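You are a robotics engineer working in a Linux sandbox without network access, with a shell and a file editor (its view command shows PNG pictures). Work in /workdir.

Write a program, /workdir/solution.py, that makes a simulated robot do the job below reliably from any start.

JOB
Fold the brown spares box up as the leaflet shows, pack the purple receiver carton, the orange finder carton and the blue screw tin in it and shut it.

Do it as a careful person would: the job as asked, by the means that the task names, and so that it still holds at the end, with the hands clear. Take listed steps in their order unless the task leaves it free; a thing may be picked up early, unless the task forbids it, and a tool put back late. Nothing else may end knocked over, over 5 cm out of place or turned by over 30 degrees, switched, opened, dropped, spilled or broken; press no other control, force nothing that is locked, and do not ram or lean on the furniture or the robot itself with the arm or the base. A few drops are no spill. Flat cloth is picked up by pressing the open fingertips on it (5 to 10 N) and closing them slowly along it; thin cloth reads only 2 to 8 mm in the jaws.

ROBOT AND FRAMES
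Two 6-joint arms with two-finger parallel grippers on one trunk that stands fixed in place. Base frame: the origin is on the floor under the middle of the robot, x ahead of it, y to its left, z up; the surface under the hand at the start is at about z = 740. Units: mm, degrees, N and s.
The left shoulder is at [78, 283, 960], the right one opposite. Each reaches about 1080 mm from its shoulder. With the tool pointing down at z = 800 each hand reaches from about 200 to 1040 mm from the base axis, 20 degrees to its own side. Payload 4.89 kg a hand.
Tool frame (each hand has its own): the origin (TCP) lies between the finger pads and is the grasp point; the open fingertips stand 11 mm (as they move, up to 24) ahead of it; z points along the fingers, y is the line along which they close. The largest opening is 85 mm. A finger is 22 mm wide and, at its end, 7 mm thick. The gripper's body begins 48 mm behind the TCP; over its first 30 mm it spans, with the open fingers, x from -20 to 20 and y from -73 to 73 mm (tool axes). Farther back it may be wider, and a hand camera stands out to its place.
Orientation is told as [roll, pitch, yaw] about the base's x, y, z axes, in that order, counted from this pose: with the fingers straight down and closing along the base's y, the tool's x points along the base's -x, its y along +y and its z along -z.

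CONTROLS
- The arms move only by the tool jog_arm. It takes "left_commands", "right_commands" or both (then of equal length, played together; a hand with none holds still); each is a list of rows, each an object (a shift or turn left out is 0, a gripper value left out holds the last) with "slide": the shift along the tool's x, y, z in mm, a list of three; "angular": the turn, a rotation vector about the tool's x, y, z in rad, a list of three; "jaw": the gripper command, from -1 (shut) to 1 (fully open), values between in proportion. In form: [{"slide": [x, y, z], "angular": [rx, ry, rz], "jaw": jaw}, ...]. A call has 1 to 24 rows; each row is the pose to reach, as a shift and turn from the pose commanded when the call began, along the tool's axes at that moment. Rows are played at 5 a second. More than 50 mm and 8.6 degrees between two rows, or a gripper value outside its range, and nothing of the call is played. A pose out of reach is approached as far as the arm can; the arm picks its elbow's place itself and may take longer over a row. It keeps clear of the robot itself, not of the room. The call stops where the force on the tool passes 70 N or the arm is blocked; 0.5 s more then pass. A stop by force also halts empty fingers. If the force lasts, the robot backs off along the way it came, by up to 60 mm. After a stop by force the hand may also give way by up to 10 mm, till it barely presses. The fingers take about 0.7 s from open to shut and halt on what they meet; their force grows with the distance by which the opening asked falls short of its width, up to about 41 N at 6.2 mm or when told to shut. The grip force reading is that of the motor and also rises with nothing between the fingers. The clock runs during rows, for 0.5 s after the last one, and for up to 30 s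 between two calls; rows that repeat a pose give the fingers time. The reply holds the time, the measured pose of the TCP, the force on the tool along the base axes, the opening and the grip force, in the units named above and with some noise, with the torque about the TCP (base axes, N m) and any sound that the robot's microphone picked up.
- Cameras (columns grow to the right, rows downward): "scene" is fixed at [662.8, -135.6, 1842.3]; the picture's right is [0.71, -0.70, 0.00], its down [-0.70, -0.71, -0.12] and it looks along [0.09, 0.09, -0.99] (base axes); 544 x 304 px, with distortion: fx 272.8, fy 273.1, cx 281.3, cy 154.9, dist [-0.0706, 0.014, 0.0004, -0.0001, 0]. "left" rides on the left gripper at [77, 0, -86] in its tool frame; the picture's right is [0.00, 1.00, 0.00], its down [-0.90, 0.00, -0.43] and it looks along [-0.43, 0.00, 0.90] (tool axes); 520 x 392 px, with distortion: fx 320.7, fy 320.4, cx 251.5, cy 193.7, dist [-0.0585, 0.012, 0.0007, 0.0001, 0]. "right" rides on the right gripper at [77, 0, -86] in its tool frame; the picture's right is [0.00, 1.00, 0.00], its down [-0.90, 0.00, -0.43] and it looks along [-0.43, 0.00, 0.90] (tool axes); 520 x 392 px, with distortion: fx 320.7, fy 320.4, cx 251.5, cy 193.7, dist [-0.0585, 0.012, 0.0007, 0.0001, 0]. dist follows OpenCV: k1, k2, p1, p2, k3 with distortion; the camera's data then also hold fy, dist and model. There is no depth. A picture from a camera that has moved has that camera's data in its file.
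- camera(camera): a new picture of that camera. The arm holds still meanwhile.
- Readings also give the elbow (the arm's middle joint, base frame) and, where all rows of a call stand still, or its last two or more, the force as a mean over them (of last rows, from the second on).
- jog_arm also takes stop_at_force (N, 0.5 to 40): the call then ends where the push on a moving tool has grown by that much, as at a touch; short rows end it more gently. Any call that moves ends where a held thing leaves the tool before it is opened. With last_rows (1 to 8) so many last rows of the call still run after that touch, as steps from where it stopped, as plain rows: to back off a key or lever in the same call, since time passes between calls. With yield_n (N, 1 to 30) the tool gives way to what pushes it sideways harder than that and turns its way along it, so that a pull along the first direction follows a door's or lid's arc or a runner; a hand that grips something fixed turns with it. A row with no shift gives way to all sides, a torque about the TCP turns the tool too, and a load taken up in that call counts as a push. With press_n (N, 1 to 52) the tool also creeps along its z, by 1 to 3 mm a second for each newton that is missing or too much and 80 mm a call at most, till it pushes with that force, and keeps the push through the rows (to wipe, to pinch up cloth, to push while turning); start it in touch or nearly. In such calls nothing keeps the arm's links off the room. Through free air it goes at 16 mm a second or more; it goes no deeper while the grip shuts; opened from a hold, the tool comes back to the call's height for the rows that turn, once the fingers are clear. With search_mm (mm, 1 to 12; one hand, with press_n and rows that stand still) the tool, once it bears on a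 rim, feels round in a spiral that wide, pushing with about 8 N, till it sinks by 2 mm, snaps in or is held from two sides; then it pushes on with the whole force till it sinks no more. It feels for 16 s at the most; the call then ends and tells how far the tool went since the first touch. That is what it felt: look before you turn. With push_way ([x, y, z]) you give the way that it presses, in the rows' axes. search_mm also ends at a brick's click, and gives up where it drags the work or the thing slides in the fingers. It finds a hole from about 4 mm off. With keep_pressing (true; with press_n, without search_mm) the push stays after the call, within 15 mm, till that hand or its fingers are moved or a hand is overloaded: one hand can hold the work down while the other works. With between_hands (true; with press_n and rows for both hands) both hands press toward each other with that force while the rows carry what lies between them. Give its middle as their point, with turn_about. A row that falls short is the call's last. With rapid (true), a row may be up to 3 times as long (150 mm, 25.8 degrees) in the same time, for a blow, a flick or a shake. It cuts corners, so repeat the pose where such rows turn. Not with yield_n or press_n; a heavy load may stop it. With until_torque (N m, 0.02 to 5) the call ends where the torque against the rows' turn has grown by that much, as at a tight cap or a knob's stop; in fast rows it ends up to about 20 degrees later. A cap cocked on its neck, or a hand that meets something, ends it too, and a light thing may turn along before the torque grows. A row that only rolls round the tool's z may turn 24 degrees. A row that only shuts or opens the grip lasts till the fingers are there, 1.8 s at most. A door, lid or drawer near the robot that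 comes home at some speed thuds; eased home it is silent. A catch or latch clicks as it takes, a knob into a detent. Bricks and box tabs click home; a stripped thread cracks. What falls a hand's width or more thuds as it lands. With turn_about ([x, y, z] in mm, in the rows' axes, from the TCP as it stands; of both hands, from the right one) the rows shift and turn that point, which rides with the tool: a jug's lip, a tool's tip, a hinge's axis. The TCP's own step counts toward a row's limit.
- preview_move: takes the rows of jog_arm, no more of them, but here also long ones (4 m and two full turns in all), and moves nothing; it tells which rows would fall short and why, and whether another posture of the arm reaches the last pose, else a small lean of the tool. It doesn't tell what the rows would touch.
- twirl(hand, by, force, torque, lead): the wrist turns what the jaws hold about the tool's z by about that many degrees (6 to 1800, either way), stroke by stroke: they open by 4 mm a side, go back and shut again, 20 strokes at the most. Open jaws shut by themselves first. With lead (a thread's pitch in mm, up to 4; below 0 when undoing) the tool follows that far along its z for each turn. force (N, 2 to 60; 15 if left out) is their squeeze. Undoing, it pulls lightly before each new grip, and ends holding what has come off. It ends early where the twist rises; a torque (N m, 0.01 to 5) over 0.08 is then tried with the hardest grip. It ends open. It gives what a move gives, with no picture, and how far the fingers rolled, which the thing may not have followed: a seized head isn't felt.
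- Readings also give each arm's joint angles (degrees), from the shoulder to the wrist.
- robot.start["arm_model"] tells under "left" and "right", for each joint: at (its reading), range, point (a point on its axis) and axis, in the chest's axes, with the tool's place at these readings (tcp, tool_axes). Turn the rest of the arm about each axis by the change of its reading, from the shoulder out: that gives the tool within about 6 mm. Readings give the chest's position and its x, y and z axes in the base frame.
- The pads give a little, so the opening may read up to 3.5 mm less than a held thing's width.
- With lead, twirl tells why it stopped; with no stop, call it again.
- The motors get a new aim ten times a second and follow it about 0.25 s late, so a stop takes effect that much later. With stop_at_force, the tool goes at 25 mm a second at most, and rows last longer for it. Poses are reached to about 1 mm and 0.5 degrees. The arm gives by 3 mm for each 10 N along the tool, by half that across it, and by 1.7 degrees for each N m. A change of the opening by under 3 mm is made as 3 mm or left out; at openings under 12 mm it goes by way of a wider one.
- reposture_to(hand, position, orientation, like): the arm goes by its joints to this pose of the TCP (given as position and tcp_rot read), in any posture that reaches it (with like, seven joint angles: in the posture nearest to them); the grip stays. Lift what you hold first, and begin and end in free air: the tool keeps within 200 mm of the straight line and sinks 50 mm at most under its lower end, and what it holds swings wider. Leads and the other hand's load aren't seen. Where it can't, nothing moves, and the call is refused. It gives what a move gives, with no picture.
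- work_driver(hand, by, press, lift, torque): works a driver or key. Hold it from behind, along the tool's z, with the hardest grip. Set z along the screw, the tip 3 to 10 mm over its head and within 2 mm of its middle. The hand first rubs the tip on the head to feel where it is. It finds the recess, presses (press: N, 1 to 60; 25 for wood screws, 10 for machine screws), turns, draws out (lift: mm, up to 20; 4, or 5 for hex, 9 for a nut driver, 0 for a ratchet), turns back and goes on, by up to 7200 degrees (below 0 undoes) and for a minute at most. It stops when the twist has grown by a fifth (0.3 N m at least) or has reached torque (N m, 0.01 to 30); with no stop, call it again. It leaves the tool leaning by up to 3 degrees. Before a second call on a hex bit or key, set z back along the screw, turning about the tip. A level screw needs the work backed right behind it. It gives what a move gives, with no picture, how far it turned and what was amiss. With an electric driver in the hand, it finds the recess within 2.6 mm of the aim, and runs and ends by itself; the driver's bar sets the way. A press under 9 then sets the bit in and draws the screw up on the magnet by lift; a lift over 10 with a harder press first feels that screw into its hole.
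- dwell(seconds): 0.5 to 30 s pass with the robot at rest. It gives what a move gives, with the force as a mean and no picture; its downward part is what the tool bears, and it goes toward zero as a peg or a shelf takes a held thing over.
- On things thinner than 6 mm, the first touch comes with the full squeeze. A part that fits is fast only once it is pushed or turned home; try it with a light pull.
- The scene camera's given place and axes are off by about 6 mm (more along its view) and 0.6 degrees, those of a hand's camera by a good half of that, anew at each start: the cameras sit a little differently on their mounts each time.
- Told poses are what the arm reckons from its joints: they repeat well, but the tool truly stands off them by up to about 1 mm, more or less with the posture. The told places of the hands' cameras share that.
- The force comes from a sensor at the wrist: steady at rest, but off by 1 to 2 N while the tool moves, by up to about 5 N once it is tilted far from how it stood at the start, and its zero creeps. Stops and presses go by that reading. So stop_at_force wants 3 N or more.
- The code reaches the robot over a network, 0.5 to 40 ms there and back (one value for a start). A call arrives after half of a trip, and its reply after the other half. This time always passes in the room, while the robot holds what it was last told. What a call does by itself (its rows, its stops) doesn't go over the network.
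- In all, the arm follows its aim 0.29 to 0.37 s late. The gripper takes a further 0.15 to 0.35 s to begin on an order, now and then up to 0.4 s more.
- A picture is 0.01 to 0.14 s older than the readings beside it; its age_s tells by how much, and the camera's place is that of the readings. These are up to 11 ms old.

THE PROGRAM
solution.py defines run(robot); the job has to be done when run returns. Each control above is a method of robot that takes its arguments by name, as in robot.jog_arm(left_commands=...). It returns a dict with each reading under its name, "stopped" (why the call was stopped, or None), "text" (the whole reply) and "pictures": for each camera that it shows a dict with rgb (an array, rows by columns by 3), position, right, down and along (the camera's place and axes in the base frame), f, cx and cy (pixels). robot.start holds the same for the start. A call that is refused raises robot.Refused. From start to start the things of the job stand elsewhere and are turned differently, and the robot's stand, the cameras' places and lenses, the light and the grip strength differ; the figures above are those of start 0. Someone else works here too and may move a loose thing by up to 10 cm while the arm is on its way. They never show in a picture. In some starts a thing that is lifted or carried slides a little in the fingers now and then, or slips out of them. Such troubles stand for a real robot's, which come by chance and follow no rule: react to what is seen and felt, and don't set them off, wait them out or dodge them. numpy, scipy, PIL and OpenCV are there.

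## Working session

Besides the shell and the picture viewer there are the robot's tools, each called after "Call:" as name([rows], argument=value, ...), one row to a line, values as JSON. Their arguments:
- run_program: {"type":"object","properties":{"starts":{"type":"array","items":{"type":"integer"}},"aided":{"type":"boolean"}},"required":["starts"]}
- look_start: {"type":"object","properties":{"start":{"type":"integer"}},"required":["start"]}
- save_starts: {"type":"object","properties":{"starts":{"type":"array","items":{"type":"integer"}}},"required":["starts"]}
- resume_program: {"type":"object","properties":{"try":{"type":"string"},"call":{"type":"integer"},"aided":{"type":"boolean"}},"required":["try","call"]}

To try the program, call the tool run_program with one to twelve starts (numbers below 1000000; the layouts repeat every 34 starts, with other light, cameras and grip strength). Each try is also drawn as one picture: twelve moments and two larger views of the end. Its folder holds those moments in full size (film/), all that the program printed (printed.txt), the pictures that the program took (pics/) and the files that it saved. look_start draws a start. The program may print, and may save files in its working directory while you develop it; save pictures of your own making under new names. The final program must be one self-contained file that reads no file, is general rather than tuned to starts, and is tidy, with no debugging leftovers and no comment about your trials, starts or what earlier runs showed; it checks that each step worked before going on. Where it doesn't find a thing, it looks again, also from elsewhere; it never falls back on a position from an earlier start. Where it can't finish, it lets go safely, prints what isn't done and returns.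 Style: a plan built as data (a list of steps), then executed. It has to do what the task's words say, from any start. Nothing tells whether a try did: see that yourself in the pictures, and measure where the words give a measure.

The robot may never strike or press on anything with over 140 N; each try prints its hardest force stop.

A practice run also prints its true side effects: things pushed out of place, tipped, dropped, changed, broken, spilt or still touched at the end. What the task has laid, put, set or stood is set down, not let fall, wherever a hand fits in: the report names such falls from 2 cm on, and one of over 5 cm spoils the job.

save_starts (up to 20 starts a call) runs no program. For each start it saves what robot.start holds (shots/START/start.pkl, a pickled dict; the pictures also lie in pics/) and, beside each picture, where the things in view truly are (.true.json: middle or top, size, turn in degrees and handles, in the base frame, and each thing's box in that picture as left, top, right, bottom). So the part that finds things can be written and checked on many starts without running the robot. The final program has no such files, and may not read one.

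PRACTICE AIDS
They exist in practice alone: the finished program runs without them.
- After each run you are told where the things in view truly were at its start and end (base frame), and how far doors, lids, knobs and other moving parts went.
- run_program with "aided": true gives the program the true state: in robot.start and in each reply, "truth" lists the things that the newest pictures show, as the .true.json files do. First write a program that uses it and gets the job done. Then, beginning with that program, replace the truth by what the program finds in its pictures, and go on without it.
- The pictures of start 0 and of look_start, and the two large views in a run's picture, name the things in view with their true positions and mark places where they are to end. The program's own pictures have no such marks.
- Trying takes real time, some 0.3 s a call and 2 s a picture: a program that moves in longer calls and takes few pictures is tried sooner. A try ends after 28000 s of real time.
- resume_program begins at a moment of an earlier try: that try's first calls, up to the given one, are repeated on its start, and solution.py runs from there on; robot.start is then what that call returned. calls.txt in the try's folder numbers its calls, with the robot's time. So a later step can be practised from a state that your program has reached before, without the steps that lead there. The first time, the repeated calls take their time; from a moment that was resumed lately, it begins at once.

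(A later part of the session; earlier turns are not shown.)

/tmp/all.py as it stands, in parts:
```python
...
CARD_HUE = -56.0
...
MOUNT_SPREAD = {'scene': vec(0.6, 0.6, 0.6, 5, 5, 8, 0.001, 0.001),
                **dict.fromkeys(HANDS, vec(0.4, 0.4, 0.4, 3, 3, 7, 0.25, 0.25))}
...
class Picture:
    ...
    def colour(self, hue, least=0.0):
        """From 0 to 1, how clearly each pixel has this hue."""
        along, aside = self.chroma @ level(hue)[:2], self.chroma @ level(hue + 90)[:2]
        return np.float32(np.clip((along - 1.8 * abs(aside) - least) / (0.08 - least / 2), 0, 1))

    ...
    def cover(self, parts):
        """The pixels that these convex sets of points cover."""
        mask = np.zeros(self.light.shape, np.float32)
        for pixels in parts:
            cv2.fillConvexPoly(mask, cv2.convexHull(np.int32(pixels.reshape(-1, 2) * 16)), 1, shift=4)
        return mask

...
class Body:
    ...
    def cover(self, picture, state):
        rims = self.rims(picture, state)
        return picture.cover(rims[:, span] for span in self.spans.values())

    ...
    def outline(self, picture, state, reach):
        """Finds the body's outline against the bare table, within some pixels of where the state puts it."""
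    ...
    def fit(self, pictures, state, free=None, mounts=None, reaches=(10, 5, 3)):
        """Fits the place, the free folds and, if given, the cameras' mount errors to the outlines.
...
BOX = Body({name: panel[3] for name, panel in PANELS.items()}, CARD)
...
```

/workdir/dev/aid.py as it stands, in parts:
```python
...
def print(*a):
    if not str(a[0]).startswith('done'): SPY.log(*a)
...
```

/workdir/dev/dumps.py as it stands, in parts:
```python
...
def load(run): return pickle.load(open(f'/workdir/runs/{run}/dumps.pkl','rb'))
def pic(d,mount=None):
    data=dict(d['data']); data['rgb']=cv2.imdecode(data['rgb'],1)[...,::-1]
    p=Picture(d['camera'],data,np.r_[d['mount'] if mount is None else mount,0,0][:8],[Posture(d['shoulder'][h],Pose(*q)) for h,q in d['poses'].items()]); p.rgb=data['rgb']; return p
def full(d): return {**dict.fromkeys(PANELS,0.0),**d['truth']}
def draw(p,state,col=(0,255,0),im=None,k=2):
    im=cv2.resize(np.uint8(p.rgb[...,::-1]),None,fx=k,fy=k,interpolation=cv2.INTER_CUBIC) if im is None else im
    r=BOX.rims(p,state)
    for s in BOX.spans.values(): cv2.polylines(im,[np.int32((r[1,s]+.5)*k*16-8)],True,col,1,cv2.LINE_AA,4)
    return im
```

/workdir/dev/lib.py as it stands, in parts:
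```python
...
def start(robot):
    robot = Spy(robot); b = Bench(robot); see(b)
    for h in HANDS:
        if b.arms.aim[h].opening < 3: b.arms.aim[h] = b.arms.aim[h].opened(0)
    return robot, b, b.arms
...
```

Call:
run_program(starts=[100,101,102,103,104,105], aided=true)

```text
start 100: the program ran to its end; ended at 145 s after 80 calls; force stops 0; side effects: none; picture: runs/062_start100/film.png
truly, at the start (base frame, mm): brown spares box middle [784.0, 19.0, 741.0], turned 8.0 degrees; purple receiver carton middle [745.0, 382.0, 749.0], turned 167.0 degrees; brown spares box inside top [784.0, 21.0, 743.0], turned 8.0 degrees; orange finder carton middle [650.0, 400.0, 749.0], turned -115.0 degrees; blue screw tin middle [775.0, -238.0, 749.0], turned -103.0 degrees; brown spares box left front ear middle [689.0, -97.0, 741.0], turned to -0.0 degrees (shut 90.0, open 0.0); brown spares box inner wall middle [805.0, -134.0, 741.0], turned to 0.0 degrees (shut 90.0, open 0.0); brown spares box wall top middle [801.0, -108.0, 741.0], turned to -0.0 degrees (shut 90.0, open 0.0); brown spares box front wall middle [798.0, -81.0, 741.0], turned to -0.0 degrees (shut 90.0, open 0.0); brown spares box left side middle [675.0, 4.0, 741.0], turned to 0.0 degrees (shut 90.0, open 0.0); brown spares box lid flap middle [745.0, 304.0, 741.0], turned to 0.0 degrees (shut 90.0, open 0.0); brown spares box left lid wing middle [658.0, 203.0, 741.0], turned to 0.0 degrees (shut 90.0, open 0.0); brown spares box lid middle [758.0, 214.0, 741.0], turned to 0.0 degrees (shut 90.0, open 0.0); brown spares box right front ear middle [908.0, -67.0, 741.0], turned to -0.0 degrees (shut 90.0, open 0.0); brown spares box left back ear middle [661.0, 104.0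, 741.0], turned to 0.0 degrees (shut 90.0, open 0.0); brown spares box back wall middle [771.0, 119.0, 741.0], turned to -0.0 degrees (shut 90.0, open 0.0)
truly, at the end (base frame, mm): brown spares box middle [784.0, 19.0, 741.0], turned 8.0 degrees; purple receiver carton middle [751.0, 3.0, 752.0], turned -172.0 degrees; brown spares box inside top [784.0, 21.0, 743.0], turned 8.0 degrees; orange finder carton middle [824.0, 13.0, 752.0], turned -172.0 degrees; blue screw tin middle [778.0, 59.0, 752.0], turned -94.0 degrees; brown spares box left lid wing middle [658.0, 203.0, 742.0], turned to 0.0 degrees (shut 90.0, open 0.0); brown spares box left side middle [675.0, 4.0, 742.0], turned to 0.0 degrees (shut 90.0, open 0.0); brown spares box back wall middle [771.0, 119.0, 742.0], turned to 0.0 degrees (shut 90.0, open 0.0); brown spares box left back ear middle [661.0, 104.0, 742.0], turned to 0.0 degrees (shut 90.0, open 0.0); brown spares box front wall middle [798.0, -81.0, 742.0], turned to 0.0 degrees (shut 90.0, open 0.0); brown spares box lid flap middle [745.0, 304.0, 741.0], turned to 0.0 degrees (shut 90.0, open 0.0); brown spares box left front ear middle [688.0, -97.0, 742.0], turned to 0.0 degrees (shut 90.0, open 0.0); brown spares box right side middle [894.0, 34.0, 742.0], turned to 0.0 degrees (shut 90.0, open 0.0); brown spares box wall top middle [801.0, -108.0, 742.0], turned to -0.0 degrees (shut 90.0, open 0.0); brown spares box right back ear middle [880.0, 133.0, 742.0], turned to 0.0 degrees (shut 90.0, open 0.0); brown spares box lid middle [758.0, 214.0, 742.0], turned to -0.0 degrees (shut 90.0, open 0.0)
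truly, parts that move: brown spares box left front ear turns from 90 (shut) to 0 (open) degrees: -0 at the start, -0 to -0 on the way, 0 at the end; brown spares box inner wall turns from 90 (shut) to 0 (open) degrees: 0 at the start, 0 to 0 on the way, -0 at the end; brown spares box wall top turns from 90 (shut) to 0 (open) degrees: -0 at the start, -0 to -0 on the way, -0 at the end; brown spares box front wall turns from 90 (shut) to 0 (open) degrees: -0 at the start, -0 to -0 on the way, 0 at the end; brown spares box left side turns from 90 (shut) to 0 (open) degrees: 0 at the start, 0 to 0 on the way, 0 at the end; brown spares box lid flap turns from 90 (shut) to 0 (open) degrees: 0 at the start, 0 to 0 on the way, 0 at the end; brown spares box left lid wing turns from 90 (shut) to 0 (open) degrees: 0 at the start, 0 to 0 on the way, 0 at the end; brown spares box lid turns from 90 (shut) to 0 (open) degrees: 0 at the start, 0 to 0 on the way, -0 at the end

start 101: the program ran to its end; ended at 205 s after 98 calls; force stops 0; side effects: none; picture: runs/062_start101/film.png
truly, at the start (base frame, mm): brown spares box middle [622.0, -78.0, 741.0], turned -120.0 degrees; purple receiver carton middle [367.0, 28.0, 749.0], turned 129.0 degrees; brown spares box inside top [623.0, -78.0, 743.0], turned -120.0 degrees; orange finder carton middle [278.0, 25.0, 749.0], turned -62.0 degrees; blue screw tin middle [960.0, -123.0, 749.0], turned -119.0 degrees; brown spares box right back ear middle [653.0, -223.0, 741.0], turned to 0.0 degrees (shut 90.0, open 0.0); brown spares box right side middle [566.0, -173.0, 741.0], turned to 0.0 degrees (shut 90.0, open 0.0); brown spares box right lid wing middle [743.0, -265.0, 741.0], turned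 to 0.0 degrees (shut 90.0, open 0.0); leaflet middle [779.0, 315.0, 873.0], turned 4.0 degrees; brown spares box back wall middle [709.0, -128.0, 741.0], turned to -0.0 degrees (shut 90.0, open 0.0); brown spares box left front ear middle [589.0, 70.0, 741.0], turned to -0.0 degrees (shut 90.0, open 0.0); brown spares box right front ear middle [477.0, -121.0, 741.0], turned to -0.0 degrees (shut 90.0, open 0.0); brown spares box lid middle [791.0, -176.0, 741.0], turned to -0.0 degrees (shut 90.0, open 0.0); brown spares box left side middle [677.0, 18.0, 741.0], turned to -0.0 degrees (shut 90.0, open 0.0); brown spares box front wall middle [535.0, -27.0, 741.0], turned to -0.0 degrees (shut 90.0, open 0.0); brown spares box inner wall middle [488.0, 1.0, 741.0], turned to 0.0 degrees (shut 90.0, open 0.0)
truly, at the end (base frame, mm): brown spares box middle [622.0, -78.0, 741.0], turned -120.0 degrees; purple receiver carton middle [367.0, 28.0, 749.0], turned 129.0 degrees; brown spares box inside top [623.0, -78.0, 743.0], turned -120.0 degrees; orange finder carton middle [278.0, 25.0, 749.0], turned -62.0 degrees; blue screw tin middle [960.0, -123.0, 749.0], turned -119.0 degrees; brown spares box back wall middle [709.0, -128.0, 741.0], turned to -0.0 degrees (shut 90.0, open 0.0); brown spares box right back ear middle [653.0, -223.0, 741.0], turned to 0.0 degrees (shut 90.0, open 0.0); brown spares box right lid wing middle [743.0, -265.0, 741.0], turned to 0.0 degrees (shut 90.0, open 0.0); brown spares box lid middle [791.0, -176.0, 741.0], turned to -0.0 degrees (shut 90.0, open 0.0); brown spares box right side middle [566.0, -173.0, 741.0], turned to 0.0 degrees (shut 90.0, open 0.0); brown spares box left back ear middle [764.0, -33.0, 741.0], turned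 to 0.0 degrees (shut 90.0, open 0.0); brown spares box left lid wing middle [844.0, -91.0, 741.0], turned to 0.0 degrees (shut 90.0, open 0.0); brown spares box lid flap middle [870.0, -222.0, 741.0], turned to 0.0 degrees (shut 90.0, open 0.0); brown spares box left side middle [677.0, 18.0, 741.0], turned to -0.0 degrees (shut 90.0, open 0.0); brown spares box front wall middle [535.0, -27.0, 741.0], turned to -0.0 degrees (shut 90.0, open 0.0); brown spares box right front ear middle [477.0, -121.0, 741.0], turned to -0.0 degrees (shut 90.0, open 0.0)
truly, parts that move: brown spares box right back ear turns from 90 (shut) to 0 (open) degrees: 0 at the start, 0 to 0 on the way, 0 at the end; brown spares box right side turns from 90 (shut) to 0 (open) degrees: 0 at the start, 0 to 0 on the way, 0 at the end; brown spares box right lid wing turns from 90 (shut) to 0 (open) degrees: 0 at the start, 0 to 0 on the way, 0 at the end; brown spares box back wall turns from 90 (shut) to 0 (open) degrees: -0 at the start, -0 to -0 on the way, -0 at the end; brown spares box left front ear turns from 90 (shut) to 0 (open) degrees: -0 at the start, -0 to -0 on the way, -0 at the end; brown spares box right front ear turns from 90 (shut) to 0 (open) degrees: -0 at the start, -0 to -0 on the way, -0 at the end; brown spares box lid turns from 90 (shut) to 0 (open) degrees: -0 at the start, -0 to -0 on the way, -0 at the end; brown spares box left side turns from 90 (shut) to 0 (open) degrees: -0 at the start, -0 to -0 on the way, -0 at the end

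start 102: the program ran to its end; ended at 156 s after 78 calls; force stops 0; side effects: none; picture: runs/062_start102/film.png
truly, at the start (base frame, mm): brown spares box middle [829.0, 79.0, 741.0], turned 136.0 degrees; purple receiver carton middle [766.0, 338.0, 749.0], turned -171.0 degrees; brown spares box inside top [828.0, 78.0, 743.0], turned 136.0 degrees; orange finder carton middle [818.0, 426.0, 749.0], turned 70.0 degrees; blue screw tin middle [884.0, -406.0, 749.0], turned -162.0 degrees; brown spares box lid flap middle [629.0, -128.0, 741.0], turned to 0.0 degrees (shut 90.0, open 0.0); brown spares box right lid wing middle [618.0, 5.0, 741.0], turned to 0.0 degrees (shut 90.0, open 0.0); brown spares box lid middle [692.0, -62.0, 741.0], turned to 0.0 degrees (shut 90.0, open 0.0); brown spares box left lid wing middle [763.0, -134.0, 741.0], turned to 0.0 degrees (shut 90.0, open 0.0); brown spares box right back ear middle [680.0, 83.0, 741.0], turned to 0.0 degrees (shut 90.0, open 0.0); brown spares box back wall middle [759.0, 6.0, 741.0], turned to -0.0 degrees (shut 90.0, open 0.0); brown spares box left back ear middle [839.0, -70.0, 741.0], turned to 0.0 degrees (shut 90.0, open 0.0); brown spares box right front ear middle [820.0, 229.0, 741.0], turned to -0.0 degrees (shut 90.0, open 0.0); brown spares box right side middle [749.0, 156.0, 741.0], turned to 0.0 degrees (shut 90.0, open 0.0)
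truly, at the end (base frame, mm): brown spares box middle [829.0, 79.0, 741.0], turned 136.0 degrees; purple receiver carton middle [861.0, 65.0, 752.0], turned -43.0 degrees; brown spares box inside top [828.0, 78.0, 743.0], turned 136.0 degrees; orange finder carton middle [809.0, 115.0, 752.0], turned 137.0 degrees; blue screw tin middle [800.0, 49.0, 752.0], turned -118.0 degrees; brown spares box right side middle [749.0, 156.0, 742.0], turned to 0.0 degrees (shut 90.0, open 0.0); brown spares box back wall middle [759.0, 6.0, 741.0], turned to 0.0 degrees (shut 90.0, open 0.0); brown spares box right back ear middle [680.0, 83.0, 742.0], turned to 0.0 degrees (shut 90.0, open 0.0); brown spares box front wall middle [899.0, 151.0, 742.0], turned to 0.0 degrees (shut 90.0, open 0.0); brown spares box right front ear middle [820.0, 229.0, 742.0], turned to 0.0 degrees (shut 90.0, open 0.0); brown spares box wall top middle [918.0, 171.0, 742.0], turned to 0.0 degrees (shut 90.0, open 0.0); brown spares box left side middle [908.0, 2.0, 741.0], turned to 0.0 degrees (shut 90.0, open 0.0); brown spares box inner wall middle [936.0, 190.0, 742.0], turned to -0.0 degrees (shut 90.0, open 0.0); brown spares box left back ear middle [839.0, -70.0, 742.0], turned to 0.0 degrees (shut 90.0, open 0.0); brown spares box left front ear middle [979.0, 76.0, 742.0], turned to 0.0 degrees (shut 90.0, open 0.0); brown spares box lid middle [692.0, -62.0, 741.0], turned to -0.0 degrees (shut 90.0, open 0.0)
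truly, parts that move: brown spares box lid flap turns from 90 (shut) to 0 (open) degrees: 0 at the start, 0 to 0 on the way, -0 at the end; brown spares box right lid wing turns from 90 (shut) to 0 (open) degrees: 0 at the start, 0 to 0 on the way, 0 at the end; brown spares box lid turns from 90 (shut) to 0 (open) degrees: 0 at the start, 0 to 0 on the way, -0 at the end; brown spares box left lid wing turns from 90 (shut) to 0 (open) degrees: 0 at the start, 0 to 0 on the way, 0 at the end; brown spares box right back ear turns from 90 (shut) to 0 (open) degrees: 0 at the start, 0 to 0 on the way, 0 at the end; brown spares box back wall turns from 90 (shut) to 0 (open) degrees: -0 at the start, -0 to -0 on the way, 0 at the end; brown spares box left back ear turns from 90 (shut) to 0 (open) degrees: 0 at the start, 0 to 0 on the way, 0 at the end; brown spares box right front ear turns from 90 (shut) to 0 (open) degrees: -0 at the start, -0 to -0 on the way, 0 at the end

start 103: the program ran to its end; ended at 148 s after 79 calls; force stops 0; side effects: none; picture: runs/062_start103/film.png
truly, at the start (base frame, mm): brown spares box middle [782.0, 115.0, 741.0], turned 171.0 degrees; purple receiver carton middle [712.0, 402.0, 749.0], turned -167.0 degrees; brown spares box inside top [781.0, 113.0, 743.0], turned 171.0 degrees; orange finder carton middle [806.0, 437.0, 749.0], turned 35.0 degrees; blue screw tin middle [969.0, -304.0, 749.0], turned 26.0 degrees; brown spares box right lid wing middle [650.0, -65.0, 741.0], turned to 0.0 degrees (shut 90.0, open 0.0); brown spares box lid flap middle [735.0, -168.0, 741.0], turned to 0.0 degrees (shut 90.0, open 0.0); brown spares box lid middle [750.0, -79.0, 741.0], turned to 0.0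 degrees (shut 90.0, open 0.0); brown spares box right back ear middle [656.0, 34.0, 741.0], turned to 0.0 degrees (shut 90.0, open 0.0); brown spares box back wall middle [765.0, 16.0, 741.0], turned to -0.0 degrees (shut 90.0, open 0.0); brown spares box left lid wing middle [848.0, -98.0, 741.0], turned to 0.0 degrees (shut 90.0, open 0.0); brown spares box right front ear middle [689.0, 234.0, 741.0], turned to -0.0 degrees (shut 90.0, open 0.0); brown spares box right side middle [672.0, 133.0, 741.0], turned to 0.0 degrees (shut 90.0, open 0.0); brown spares box inner wall middle [807.0, 268.0, 741.0], turned to 0.0 degrees (shut 90.0, open 0.0); brown spares box wall top middle [802.0, 242.0, 741.0], turned to -0.0 degrees (shut 90.0, open 0.0); brown spares box left back ear middle [874.0, -2.0, 741.0], turned to 0.0 degrees (shut 90.0, open 0.0)
truly, at the end (base frame, mm): brown spares box middle [782.0, 115.0, 741.0], turned 171.0 degrees; purple receiver carton middle [817.0, 122.0, 752.0], turned 171.0 degrees; brown spares box inside top [781.0, 113.0, 743.0], turned 171.0 degrees; orange finder carton middle [745.0, 134.0, 752.0], turned -9.0 degrees; blue screw tin middle [776.0, 75.0, 752.0], turned 48.0 degrees; brown spares box right front ear middle [689.0, 234.0, 742.0], turned to 0.0 degrees (shut 90.0, open 0.0); brown spares box right side middle [672.0, 133.0, 742.0], turned to 0.0 degrees (shut 90.0, open 0.0); brown spares box front wall middle [798.0, 215.0, 742.0], turned to 0.0 degrees (shut 90.0, open 0.0); brown spares box back wall middle [765.0, 16.0, 742.0], turned to 0.0 degrees (shut 90.0, open 0.0); brown spares box right back ear middle [656.0, 34.0, 742.0], turned to 0.0 degrees (shut 90.0, open 0.0); brown spares box wall top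 middle [802.0, 242.0, 742.0], turned to -0.0 degrees (shut 90.0, open 0.0); brown spares box inner wall middle [807.0, 268.0, 742.0], turned to -0.0 degrees (shut 90.0, open 0.0); brown spares box left side middle [891.0, 97.0, 742.0], turned to 0.0 degrees (shut 90.0, open 0.0); brown spares box left front ear middle [907.0, 198.0, 742.0], turned to 0.0 degrees (shut 90.0, open 0.0); brown spares box left back ear middle [874.0, -2.0, 742.0], turned to 0.0 degrees (shut 90.0, open 0.0); brown spares box lid middle [750.0, -79.0, 742.0], turned to -0.0 degrees (shut 90.0, open 0.0)
truly, parts that move: brown spares box right lid wing turns from 90 (shut) to 0 (open) degrees: 0 at the start, 0 to 0 on the way, 0 at the end; brown spares box lid flap turns from 90 (shut) to 0 (open) degrees: 0 at the start, 0 to 0 on the way, -0 at the end; brown spares box lid turns from 90 (shut) to 0 (open) degrees: 0 at the start, 0 to 0 on the way, -0 at the end; brown spares box right back ear turns from 90 (shut) to 0 (open) degrees: 0 at the start, 0 to 0 on the way, 0 at the end; brown spares box back wall turns from 90 (shut) to 0 (open) degrees: -0 at the start, -0 to -0 on the way, 0 at the end; brown spares box left lid wing turns from 90 (shut) to 0 (open) degrees: 0 at the start, 0 to 0 on the way, 0 at the end; brown spares box right front ear turns from 90 (shut) to 0 (open) degrees: -0 at the start, -0 to -0 on the way, 0 at the end; brown spares box right side turns from 90 (shut) to 0 (open) degrees: 0 at the start, 0 to 0 on the way, 0 at the end

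start 104: the program ran to its end; ended at 150 s after 76 calls; force stops 0; side effects: none; picture: runs/062_start104/film.png
truly, at the start (base frame, mm): brown spares box middle [595.0, -55.0, 741.0], turned -85.0 degrees; purple receiver carton middle [444.0, 137.0, 749.0], turned -90.0 degrees; brown spares box inside top [596.0, -54.0, 743.0], turned -85.0 degrees; orange finder carton middle [291.0, -46.0, 749.0], turned -174.0 degrees; blue screw tin middle [1015.0, -173.0, 749.0], turned -20.0 degrees; leaflet middle [688.0, 346.0, 873.0], turned -5.0 degrees; brown spares box left side middle [585.0, 56.0, 741.0], turned to 0.0 degrees (shut 90.0, open 0.0); brown spares box left back ear middle [684.0, 65.0, 741.0], turned to 0.0 degrees (shut 90.0, open 0.0); brown spares box right back ear middle [705.0, -155.0, 741.0], turned to 0.0 degrees (shut 90.0, open 0.0); brown spares box left front ear middle [483.0, 46.0, 741.0], turned to -0.0 degrees (shut 90.0, open 0.0); brown spares box right side middle [605.0, -165.0, 741.0], turned to 0.0 degrees (shut 90.0, open 0.0); brown spares box right lid wing middle [802.0, -136.0, 741.0], turned to 0.0 degrees (shut 90.0, open 0.0); brown spares box right front ear middle [503.0, -174.0, 741.0], turned to -0.0 degrees (shut 90.0, open 0.0); brown spares box left lid wing middle [784.0, 64.0, 741.0], turned to 0.0 degrees (shut 90.0, open 0.0); brown spares box back wall middle [695.0, -45.0, 741.0], turned to -0.0 degrees (shut 90.0, open 0.0); brown spares box front wall middle [494.0, -64.0, 741.0], turned to -0.0 degrees (shut 90.0, open 0.0)
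truly, at the end (base frame, mm): brown spares box middle [595.0, -55.0, 741.0], turned -85.0 degrees; purple receiver carton middle [578.0, -21.0, 752.0], turned -85.0 degrees; brown spares box inside top [596.0, -54.0, 743.0], turned -85.0 degrees; orange finder carton middle [585.0, -93.0, 752.0], turned -85.0 degrees; blue screw tin middle [635.0, -51.0, 752.0], turned 135.0 degrees; leaflet middle [688.0, 346.0, 873.0], turned -5.0 degrees; brown spares box right side middle [605.0, -165.0, 742.0], turned to 0.0 degrees (shut 90.0, open 0.0); brown spares box back wall middle [695.0, -45.0, 741.0], turned to 0.0 degrees (shut 90.0, open 0.0); brown spares box right back ear middle [705.0, -155.0, 742.0], turned to 0.0 degrees (shut 90.0, open 0.0); brown spares box front wall middle [494.0, -64.0, 742.0], turned to 0.0 degrees (shut 90.0, open 0.0); brown spares box right front ear middle [503.0, -174.0, 742.0], turned to 0.0 degrees (shut 90.0, open 0.0); brown spares box wall top middle [467.0, -66.0, 742.0], turned to -0.0 degrees (shut 90.0, open 0.0); brown spares box left side middle [585.0, 56.0, 742.0], turned to 0.0 degrees (shut 90.0, open 0.0); brown spares box inner wall middle [440.0, -69.0, 742.0], turned to -0.0 degrees (shut 90.0, open 0.0); brown spares box left front ear middle [483.0, 46.0, 742.0], turned to 0.0 degrees (shut 90.0, open 0.0); brown spares box left back ear middle [684.0, 65.0, 742.0], turned to 0.0 degrees (shut 90.0, open 0.0)
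truly, parts that move: brown spares box left side turns from 90 (shut) to 0 (open) degrees: 0 at the start, 0 to 0 on the way, 0 at the end; brown spares box left back ear turns from 90 (shut) to 0 (open) degrees: 0 at the start, 0 to 0 on the way, 0 at the end; brown spares box right back ear turns from 90 (shut) to 0 (open) degrees: 0 at the start, 0 to 0 on the way, 0 at the end; brown spares box left front ear turns from 90 (shut) to 0 (open) degrees: -0 at the start, -0 to -0 on the way, 0 at the end; brown spares box right side turns from 90 (shut) to 0 (open) degrees: 0 at the start, 0 to 0 on the way, 0 at the end; brown spares box right lid wing turns from 90 (shut) to 0 (open) degrees: 0 at the start, 0 to 0 on the way, 0 at the end; brown spares box right front ear turns from 90 (shut) to 0 (open) degrees: -0 at the start, -0 to -0 on the way, 0 at the end; brown spares box left lid wing turns from 90 (shut) to 0 (open) degrees: 0 at the start, 0 to 0 on the way, 0 at the end

start 105: the program ran to its end; ended at 165 s after 81 calls; force stops 0; side effects: none; picture: runs/062_start105/film.png
truly, at the start (base frame, mm): brown spares box middle [786.0, 7.0, 741.0], turned -161.0 degrees; purple receiver carton middle [869.0, 251.0, 749.0], turned 176.0 degrees; brown spares box inside top [786.0, 6.0, 743.0], turned -161.0 degrees; orange finder carton middle [948.0, 268.0, 749.0], turned -176.0 degrees; blue screw tin middle [888.0, -392.0, 749.0], turned 103.0 degrees; brown spares box inner wall middle [734.0, 154.0, 741.0], turned to 0.0 degrees (shut 90.0, open 0.0); brown spares box wall top middle [743.0, 128.0, 741.0], turned to -0.0 degrees (shut 90.0, open 0.0); brown spares box right back ear middle [715.0, -124.0, 741.0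], turned to 0.0 degrees (shut 90.0, open 0.0); brown spares box right lid wing middle [757.0, -214.0, 741.0], turned to 0.0 degrees (shut 90.0, open 0.0); brown spares box front wall middle [752.0, 102.0, 741.0], turned to -0.0 degrees (shut 90.0, open 0.0); brown spares box right side middle [681.0, -30.0, 741.0], turned to 0.0 degrees (shut 90.0, open 0.0); brown spares box left front ear middle [856.0, 141.0, 741.0], turned to -0.0 degrees (shut 90.0, open 0.0); brown spares box right front ear middle [647.0, 67.0, 741.0], turned to -0.0 degrees (shut 90.0, open 0.0)
truly, at the end (base frame, mm): brown spares box middle [786.0, 7.0, 741.0], turned -161.0 degrees; purple receiver carton middle [815.0, 29.0, 752.0], turned 20.0 degrees; brown spares box inside top [786.0, 6.0, 743.0], turned -161.0 degrees; orange finder carton middle [746.0, 6.0, 752.0], turned 19.0 degrees; blue screw tin middle [798.0, -34.0, 752.0], turned 121.0 degrees; brown spares box right side middle [681.0, -30.0, 742.0], turned to 0.0 degrees (shut 90.0, open 0.0); brown spares box front wall middle [752.0, 102.0, 742.0], turned to 0.0 degrees (shut 90.0, open 0.0); brown spares box right front ear middle [647.0, 67.0, 742.0], turned to 0.0 degrees (shut 90.0, open 0.0); brown spares box wall top middle [743.0, 128.0, 742.0], turned to -0.0 degrees (shut 90.0, open 0.0); brown spares box inner wall middle [734.0, 154.0, 742.0], turned to -0.0 degrees (shut 90.0, open 0.0); brown spares box back wall middle [819.0, -88.0, 741.0], turned to 0.0 degrees (shut 90.0, open 0.0); brown spares box right back ear middle [715.0, -124.0, 742.0], turned to 0.0 degrees (shut 90.0, open 0.0); brown spares box left side middle [890.0, 44.0, 742.0], turned to 0.0 degrees (shut 90.0, open 0.0); brown spares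 box left front ear middle [856.0, 141.0, 742.0], turned to 0.0 degrees (shut 90.0, open 0.0); brown spares box left back ear middle [923.0, -50.0, 742.0], turned to 0.0 degrees (shut 90.0, open 0.0); brown spares box lid middle [851.0, -178.0, 742.0], turned to -0.0 degrees (shut 90.0, open 0.0)
truly, parts that move: brown spares box inner wall turns from 90 (shut) to 0 (open) degrees: 0 at the start, 0 to 0 on the way, -0 at the end; brown spares box wall top turns from 90 (shut) to 0 (open) degrees: -0 at the start, -0 to -0 on the way, -0 at the end; brown spares box right back ear turns from 90 (shut) to 0 (open) degrees: 0 at the start, 0 to 0 on the way, 0 at the end; brown spares box right lid wing turns from 90 (shut) to 0 (open) degrees: 0 at the start, 0 to 0 on the way, 0 at the end; brown spares box front wall turns from 90 (shut) to 0 (open) degrees: -0 at the start, -0 to -0 on the way, 0 at the end; brown spares box right side turns from 90 (shut) to 0 (open) degrees: 0 at the start, 0 to 0 on the way, 0 at the end; brown spares box left front ear turns from 90 (shut) to 0 (open) degrees: -0 at the start, -0 to -0 on the way, 0 at the end; brown spares box right front ear turns from 90 (shut) to 0 (open) degrees: -0 at the start, -0 to -0 on the way, 0 at the end
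```

```bash
cd /workdir; for s in 100 101 102 103 104 105; do echo "== $s"; cut -c1-170 runs/062_start$s/log.txt | grep -vE '^  ->|item#'; done; grep -h item# runs/062_start10[05]/log.txt
```

```text
== 100
  see#1 l ok d=(-0.3 -0.5 -0.1) 0.1s 
calibrated True s[ 3  4 -2  2  0 -3  0  0] l[ 0  0 -1 -2  0 -1 -2 -1] r[ 4  0 -3  3  2 -3  1 -4] 6s d=(0.7 0.5 0.0)
[37 72s] pack the purple receiver carton ('left', (0, 1, -1), None)
  see#10 l ok d=(0.4 -0.2 0.1) 0.1s 
[51 96s] pack the orange finder carton ('left', (0, 1, -1), None)
  see#12 l ok d=(0.5 0.0 0.0) 0.1s 
[65 120s] pack the blue screw tin ('right', (0, 1, -1), None)
  see#14 r ok d=(0.3 0.5 -0.0) 0.1s 
The box is folded, packed and shut.
end: 80 calls 145s cpu 8s 
== 101
  see#1 l ok d=(-5.2 0.4 -0.4) 0.1s BAD
calibrated False s[ 0 -5  5 -3 -1  3  0  0] l[ 1  4 -2 -1 -3  3 -2  2] r[-1  0  0  2 -6  1  2 -1] 7s d=(0.1 -1.2 -0.1)
  see#10 l ok d=(-0.3 -1.4 -0.1) 0.1s 
calibrated False s[ 0 -5  5 -3 -1  3  0  0] l[ 4  3 -2 -1 -1  3 -3  3] r[-1  0  0  2 -6  1  2  0] 12s d=(0.3 -1.5 -0.1)
  see#19 l ok d=(0.5 -1.5 -0.1) 0.1s 
calibrated False s[ 0 -5  4 -3 -1  3  0  0] l[ 3  3 -3 -1 -2  3 -3  2] r[ 0  1 -1  2 -5  1  2  0] 17s d=(0.2 -1.4 -0.0)
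Stopped: the cameras do not agree on where the box lies. Not done: pack the purple receiver carton; pack the orange finder carton; pack the blue screw tin
end: 98 calls 205s cpu 17s 
== 102
  see#1 l ok d=(-4.7 0.4 0.3) 0.1s 
calibrated True s[ 0  3 -1  6  2  3  0  0] l[ 3 -2 -1 -1 -2 -2  1  1] r[ 0  2 -2 -2 -1  1  3  0] 6s d=(1.7 0.5 0.4)
[34 69s] pack the purple receiver carton ('left', (0, 1, -1), None)
  see#10 l ok d=(1.1 0.4 0.3) 0.1s 
[48 100s] pack the orange finder carton ('left', (0, 1, -1), None)
  see#12 l ok d=(1.2 0.2 0.4) 0.1s 
[62 124s] pack the blue screw tin ('right', (0, 1, 1), None)
  see#14 r ok d=(1.2 0.5 0.3) 0.1s 
The box is folded, packed and shut.
end: 78 calls 156s cpu 8s 
== 103
  see#1 l ok d=(4.3 1.8 -0.4) 0.1s 
calibrated True s[-2 -5 -1  1  0 -2  0  0] l[-1  2  0 -1  3 -1  0  0] r[ 2  2  0  0 -2 -6  2 -1] 6s d=(1.2 -0.1 -0.4)
[35 70s] pack the purple receiver carton ('left', (0, 1, 1), None)
  see#10 l ok d=(1.4 -0.3 -0.4) 0.1s 
[50 100s] pack the orange finder carton ('left', (0, 1, 1), None)
  see#12 l ok d=(1.6 -0.5 -0.4) 0.1s 
[64 121s] pack the blue screw tin ('right', (12, 1, 1), None)
  see#14 r ok d=(1.5 -0.5 -0.4) 0.1s 
The box is folded, packed and shut.
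end: 79 calls 148s cpu 8s 
== 104
  see#1 l ok d=(-1.6 0.2 -0.0) 0.1s 
calibrated True s[-6  2  1  2 -3 -1  0  0] l[ 0  1 -2  3  0  1 -2 -1] r[ 2 -1  0  0  0  0  1  1] 6s d=(-0.1 -2.0 0.2)
[31 65s] pack the purple receiver carton ('left', (0, 1, -1), None)
  see#10 l ok d=(0.1 -2.2 0.2) 0.1s 
[46 92s] pack the orange finder carton ('left', (0, 1, -1), None)
  see#12 l ok d=(0.2 -2.3 0.2) 0.1s 
[60 116s] pack the blue screw tin ('right', (12, 1, -1), None)
  see#14 r ok d=(0.1 -2.3 0.2) 0.1s 
The box is folded, packed and shut.
end: 76 calls 150s cpu 8s 
== 105
  see#1 l ok d=(-5.6 2.2 0.3) 0.1s BAD
calibrated True s[-1 -2  0  5  4  4  0  0] l[ 0  2 -1  3 -5 -1  1 -2] r[-1  1 -1 -2  1 -1 -1  1] 6s d=(-0.2 0.7 0.4)
[35 71s] pack the purple receiver carton ('left', (0, 1, -1), None)
  see#10 l ok d=(-0.4 0.1 0.4) 0.1s 
[50 104s] pack the orange finder carton ('left', (0, 1, -1), None)
  see#12 l ok d=(-0.3 0.2 0.5) 0.1s 
[65 134s] pack the blue screw tin ('right', (0, 1, 1), None)
  see#14 r ok d=(-0.6 0.3 0.4) 0.1s 
The box is folded, packed and shut.
end: 81 calls 165s cpu 8s 
  item#0 purple 746 380 160 true [745. 382. 749.] 167 tilt 0
  item#0 orange 650 400 60 true [650. 400. 749.] -115 tilt 0
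  item#0 blue s 778 -240 0 true [ 775. -238.  749.] -103 tilt 0
  item#9 purple 748 384 170 true [745. 382. 749.] 167 tilt 0
  item#10 purple 750 3 10 true [751.   3. 752.] -172 tilt 0
  item#11 orange 648 400 70 true [650. 400. 749.] -115 tilt 0
  item#12 orange 823 13 10 true [824.  13. 752.] -172 tilt 0
  item#13 blue s 774 -236 0 true [ 775. -238.  749.] -103 tilt 0
  item#14 blue s 776 60 0 true [778.  59. 752.] -94 tilt 0
  item#0 purple 870 248 0 true [869. 251. 749.] 176 tilt 0
  item#0 orange 946 264 10 true [948. 268. 749.] -176 tilt 0
  item#0 blue s 890 -392 0 true [ 888. -392.  749.] 103 tilt 0
  item#9 purple 870 250 170 true [869. 251. 749.] 176 tilt 0
  item#10 purple 816 29 20 true [815.  29. 752.] 20 tilt 0
  item#11 orange 948 268 0 true [948. 268. 749.] -176 tilt 0
  item#12 orange 746 5 10 true [746.   6. 752.] 19 tilt 0
  item#13 blue s 888 -392 0 true [ 888. -392.  749.] 103 tilt 0
  item#14 blue s 801 -37 0 true [798. -34. 752.] 121 tilt 0
```

```bash
cd /workdir; cat dev/dumps.py; cat > /tmp/c.py <<'EOF'
from dumps import *
for run in ('062_start101','062_start104','062_start100'):
    D=load(run); D=D[:9]
    st={**D[-1]['state']}; ims=[]
    P=[pic(d) for d in D]
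    mounts={c:D[-1]['mount']*0 for c in MOUNT_SPREAD}
    st,m=BOX.fit(P,st,mounts=mounts,reaches=(14,9,5,3))
    ms=[BOX.fit([p],st,reaches=(3,))[1] for p in P]
    print(run,round(m,2),np.round(ms,2),[BOX.outline(p,st,3)[4] for p in P])
EOF
PYTHONPATH=dev:$PYTHONPATH python /tmp/c.py
```

```text
import pickle,glob,sys,numpy as np,cv2
G={}
exec(''.join(open(f).read() for f in sorted(glob.glob('/workdir/src/*.py'))),G); globals().update(G)
np.set_printoptions(precision=1,suppress=True,linewidth=200)
def load(run): return pickle.load(open(f'/workdir/runs/{run}/dumps.pkl','rb'))
def pic(d,mount=None):
    data=dict(d['data']); data['rgb']=cv2.imdecode(data['rgb'],1)[...,::-1]
    p=Picture(d['camera'],data,np.r_[d['mount'] if mount is None else mount,0,0][:8],[Posture(d['shoulder'][h],Pose(*q)) for h,q in d['poses'].items()]); p.rgb=data['rgb']; return p
def full(d): return {**dict.fromkeys(PANELS,0.0),**d['truth']}
def draw(p,state,col=(0,255,0),im=None,k=2):
    im=cv2.resize(np.uint8(p.rgb[...,::-1]),None,fx=k,fy=k,interpolation=cv2.INTER_CUBIC) if im is None else im
    r=BOX.rims(p,state)
    for s in BOX.spans.values(): cv2.polylines(im,[np.int32((r[1,s]+.5)*k*16-8)],True,col,1,cv2.LINE_AA,4)
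    return im
062_start101 0.58 [0.8 0.7 0.8 0.8 0.8 0.8 0.7 0.8 0.6] [237, 194, 230, 228, 228, 118, 129, 115, 117]
062_start104 0.95 [1. 1. 1. 1. 1. 1. 1. 1. 1.] [239, 227, 226, 228, 228, 118, 123, 117, 115]
062_start100 0.94 [1.  1.  1.  1.  1.  1.  1.  0.9 1. ] [233, 234, 229, 229, 227, 117, 134, 124, 112]
```

```bash
cd /workdir; cat > /tmp/c.py <<'EOF'
from dumps import *
D=load('062_start101')[:9]
st={**D[-1]['state']}; P=[pic(d) for d in D]
mounts={c:D[-1]['mount']*0 for c in MOUNT_SPREAD}
st,m=BOX.fit(P,st,mounts=mounts,reaches=(14,9,5,3))
ims=[]
for p in (P[1],P[8]):
    im=draw(p,st); f,pc,pts,n,_=BOX.outline(p,st,3)
    for q in pts: cv2.circle(im,tuple(np.int32((q+.5)*2)),2,(0,0,255),-1)
    ims.append(im)
cv2.imwrite('/tmp/m.png',np.hstack(ims))
EOF
PYTHONPATH=dev:$PYTHONPATH python /tmp/c.py
```

```text
(no output)
```

View /tmp/m.png

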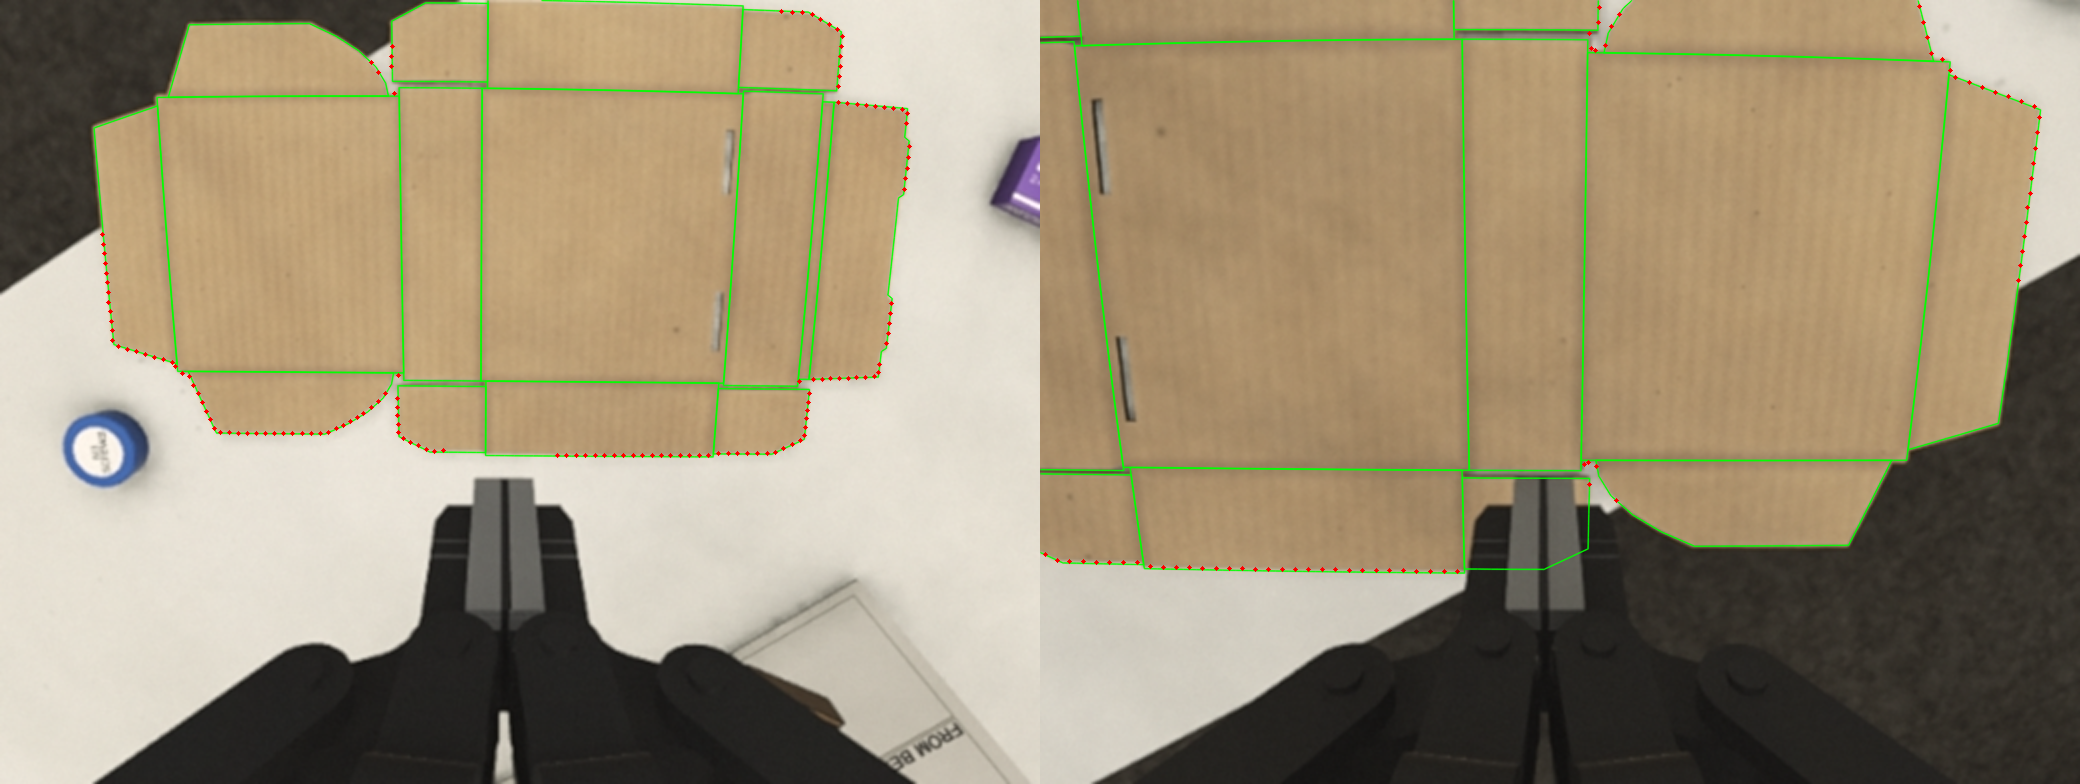

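```bash
cd /workdir; cat > /tmp/c.py <<'EOF'
from dumps import *
import os
np.set_printoptions(precision=2,suppress=True,linewidth=200)
tiles=[]
for n in range(0,34):
    s=pickle.load(open(f'/workdir/shots/{n}/start.pkl','rb'))
    tiles.append(cv2.resize(np.uint8(s['pictures']['scene']['rgb'])[...,::-1],(272,152),interpolation=cv2.INTER_AREA))
tiles+= [tiles[0]*0]*2
cv2.imwrite('/tmp/m.png',np.vstack([np.hstack(tiles[i:i+6]) for i in range(0,36,6)]))
for run in ('062_start101','062_start104','062_start100','062_start102','062_start103','062_start105'):
  for d in load(run)[:4:1]:
    p=pic(d); m=(p.open>0)&(p.light<0.4)&(p.colour(CARD_HUE)<0.9); c=BOX.cover(p,full(d)); c=cv2.erode(c,np.ones((7,7)))*p.open>0
    if m.sum()>3000 and d['n'] in (0,1,3): print(run,d['camera'],m.sum(),'floor light',np.percentile(p.light[m],[5,50,95]),'str',np.percentile(p.strength[m],[50,90]),'card light',np.percentile(p.light[c],[5,50]),'str',np.percentile(p.strength[c],[5,50]))
EOF
PYTHONPATH=dev:$PYTHONPATH python /tmp/c.py
```

```text
062_start101 scene 76324 floor light [0.17 0.22 0.28] str [0.02 0.03] card light [0.54 0.59] str [0.15 0.18]
062_start101 left 11348 floor light [0.2  0.23 0.28] str [0.02 0.05] card light [0.53 0.58] str [0.16 0.18]
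062_start101 right 13840 floor light [0.18 0.22 0.29] str [0.02 0.05] card light [0.5  0.55] str [0.15 0.17]
062_start104 scene 84701 floor light [0.13 0.21 0.29] str [0.03 0.04] card light [0.55 0.58] str [0.16 0.19]
062_start104 right 3850 floor light [0.13 0.15 0.31] str [0.01 0.15] card light [0.52 0.57] str [0.17 0.18]
062_start100 scene 108127 floor light [0.16 0.22 0.27] str [0.02 0.03] card light [0.55 0.59] str [0.16 0.18]
062_start100 left 40071 floor light [0.18 0.21 0.24] str [0.02 0.02] card light [0.53 0.56] str [0.17 0.19]
062_start100 right 37389 floor light [0.18 0.21 0.25] str [0.02 0.03] card light [0.52 0.56] str [0.17 0.19]
062_start102 scene 86073 floor light [0.13 0.19 0.33] str [0.01 0.02] card light [0.55 0.6 ] str [0.15 0.17]
062_start102 left 37349 floor light [0.14 0.2  0.3 ] str [0.02 0.02] card light [0.52 0.57] str [0.16 0.17]
062_start102 right 10776 floor light [0.15 0.21 0.36] str [0.02 0.03] card light [0.53 0.58] str [0.17 0.19]
062_start103 scene 110116 floor light [0.15 0.22 0.28] str [0.02 0.03] card light [0.59 0.63] str [0.15 0.17]
062_start103 left 13263 floor light [0.14 0.18 0.24] str [0.02 0.02] card light [0.54 0.59] str [0.16 0.17]
062_start103 right 7881 floor light [0.14 0.2  0.35] str [0.02 0.22] card light [0.52 0.56] str [0.15 0.17]
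062_start105 scene 59676 floor light [0.19 0.23 0.28] str [0.02 0.03] card light [0.56 0.61] str [0.16 0.17]
062_start105 left 17977 floor light [0.16 0.2  0.34] str [0.02 0.02] card light [0.55 0.6 ] str [0.17 0.18]
062_start105 right 17945 floor light [0.13 0.19 0.3 ] str [0.02 0.03] card light [0.55 0.59] str [0.16 0.17]
```

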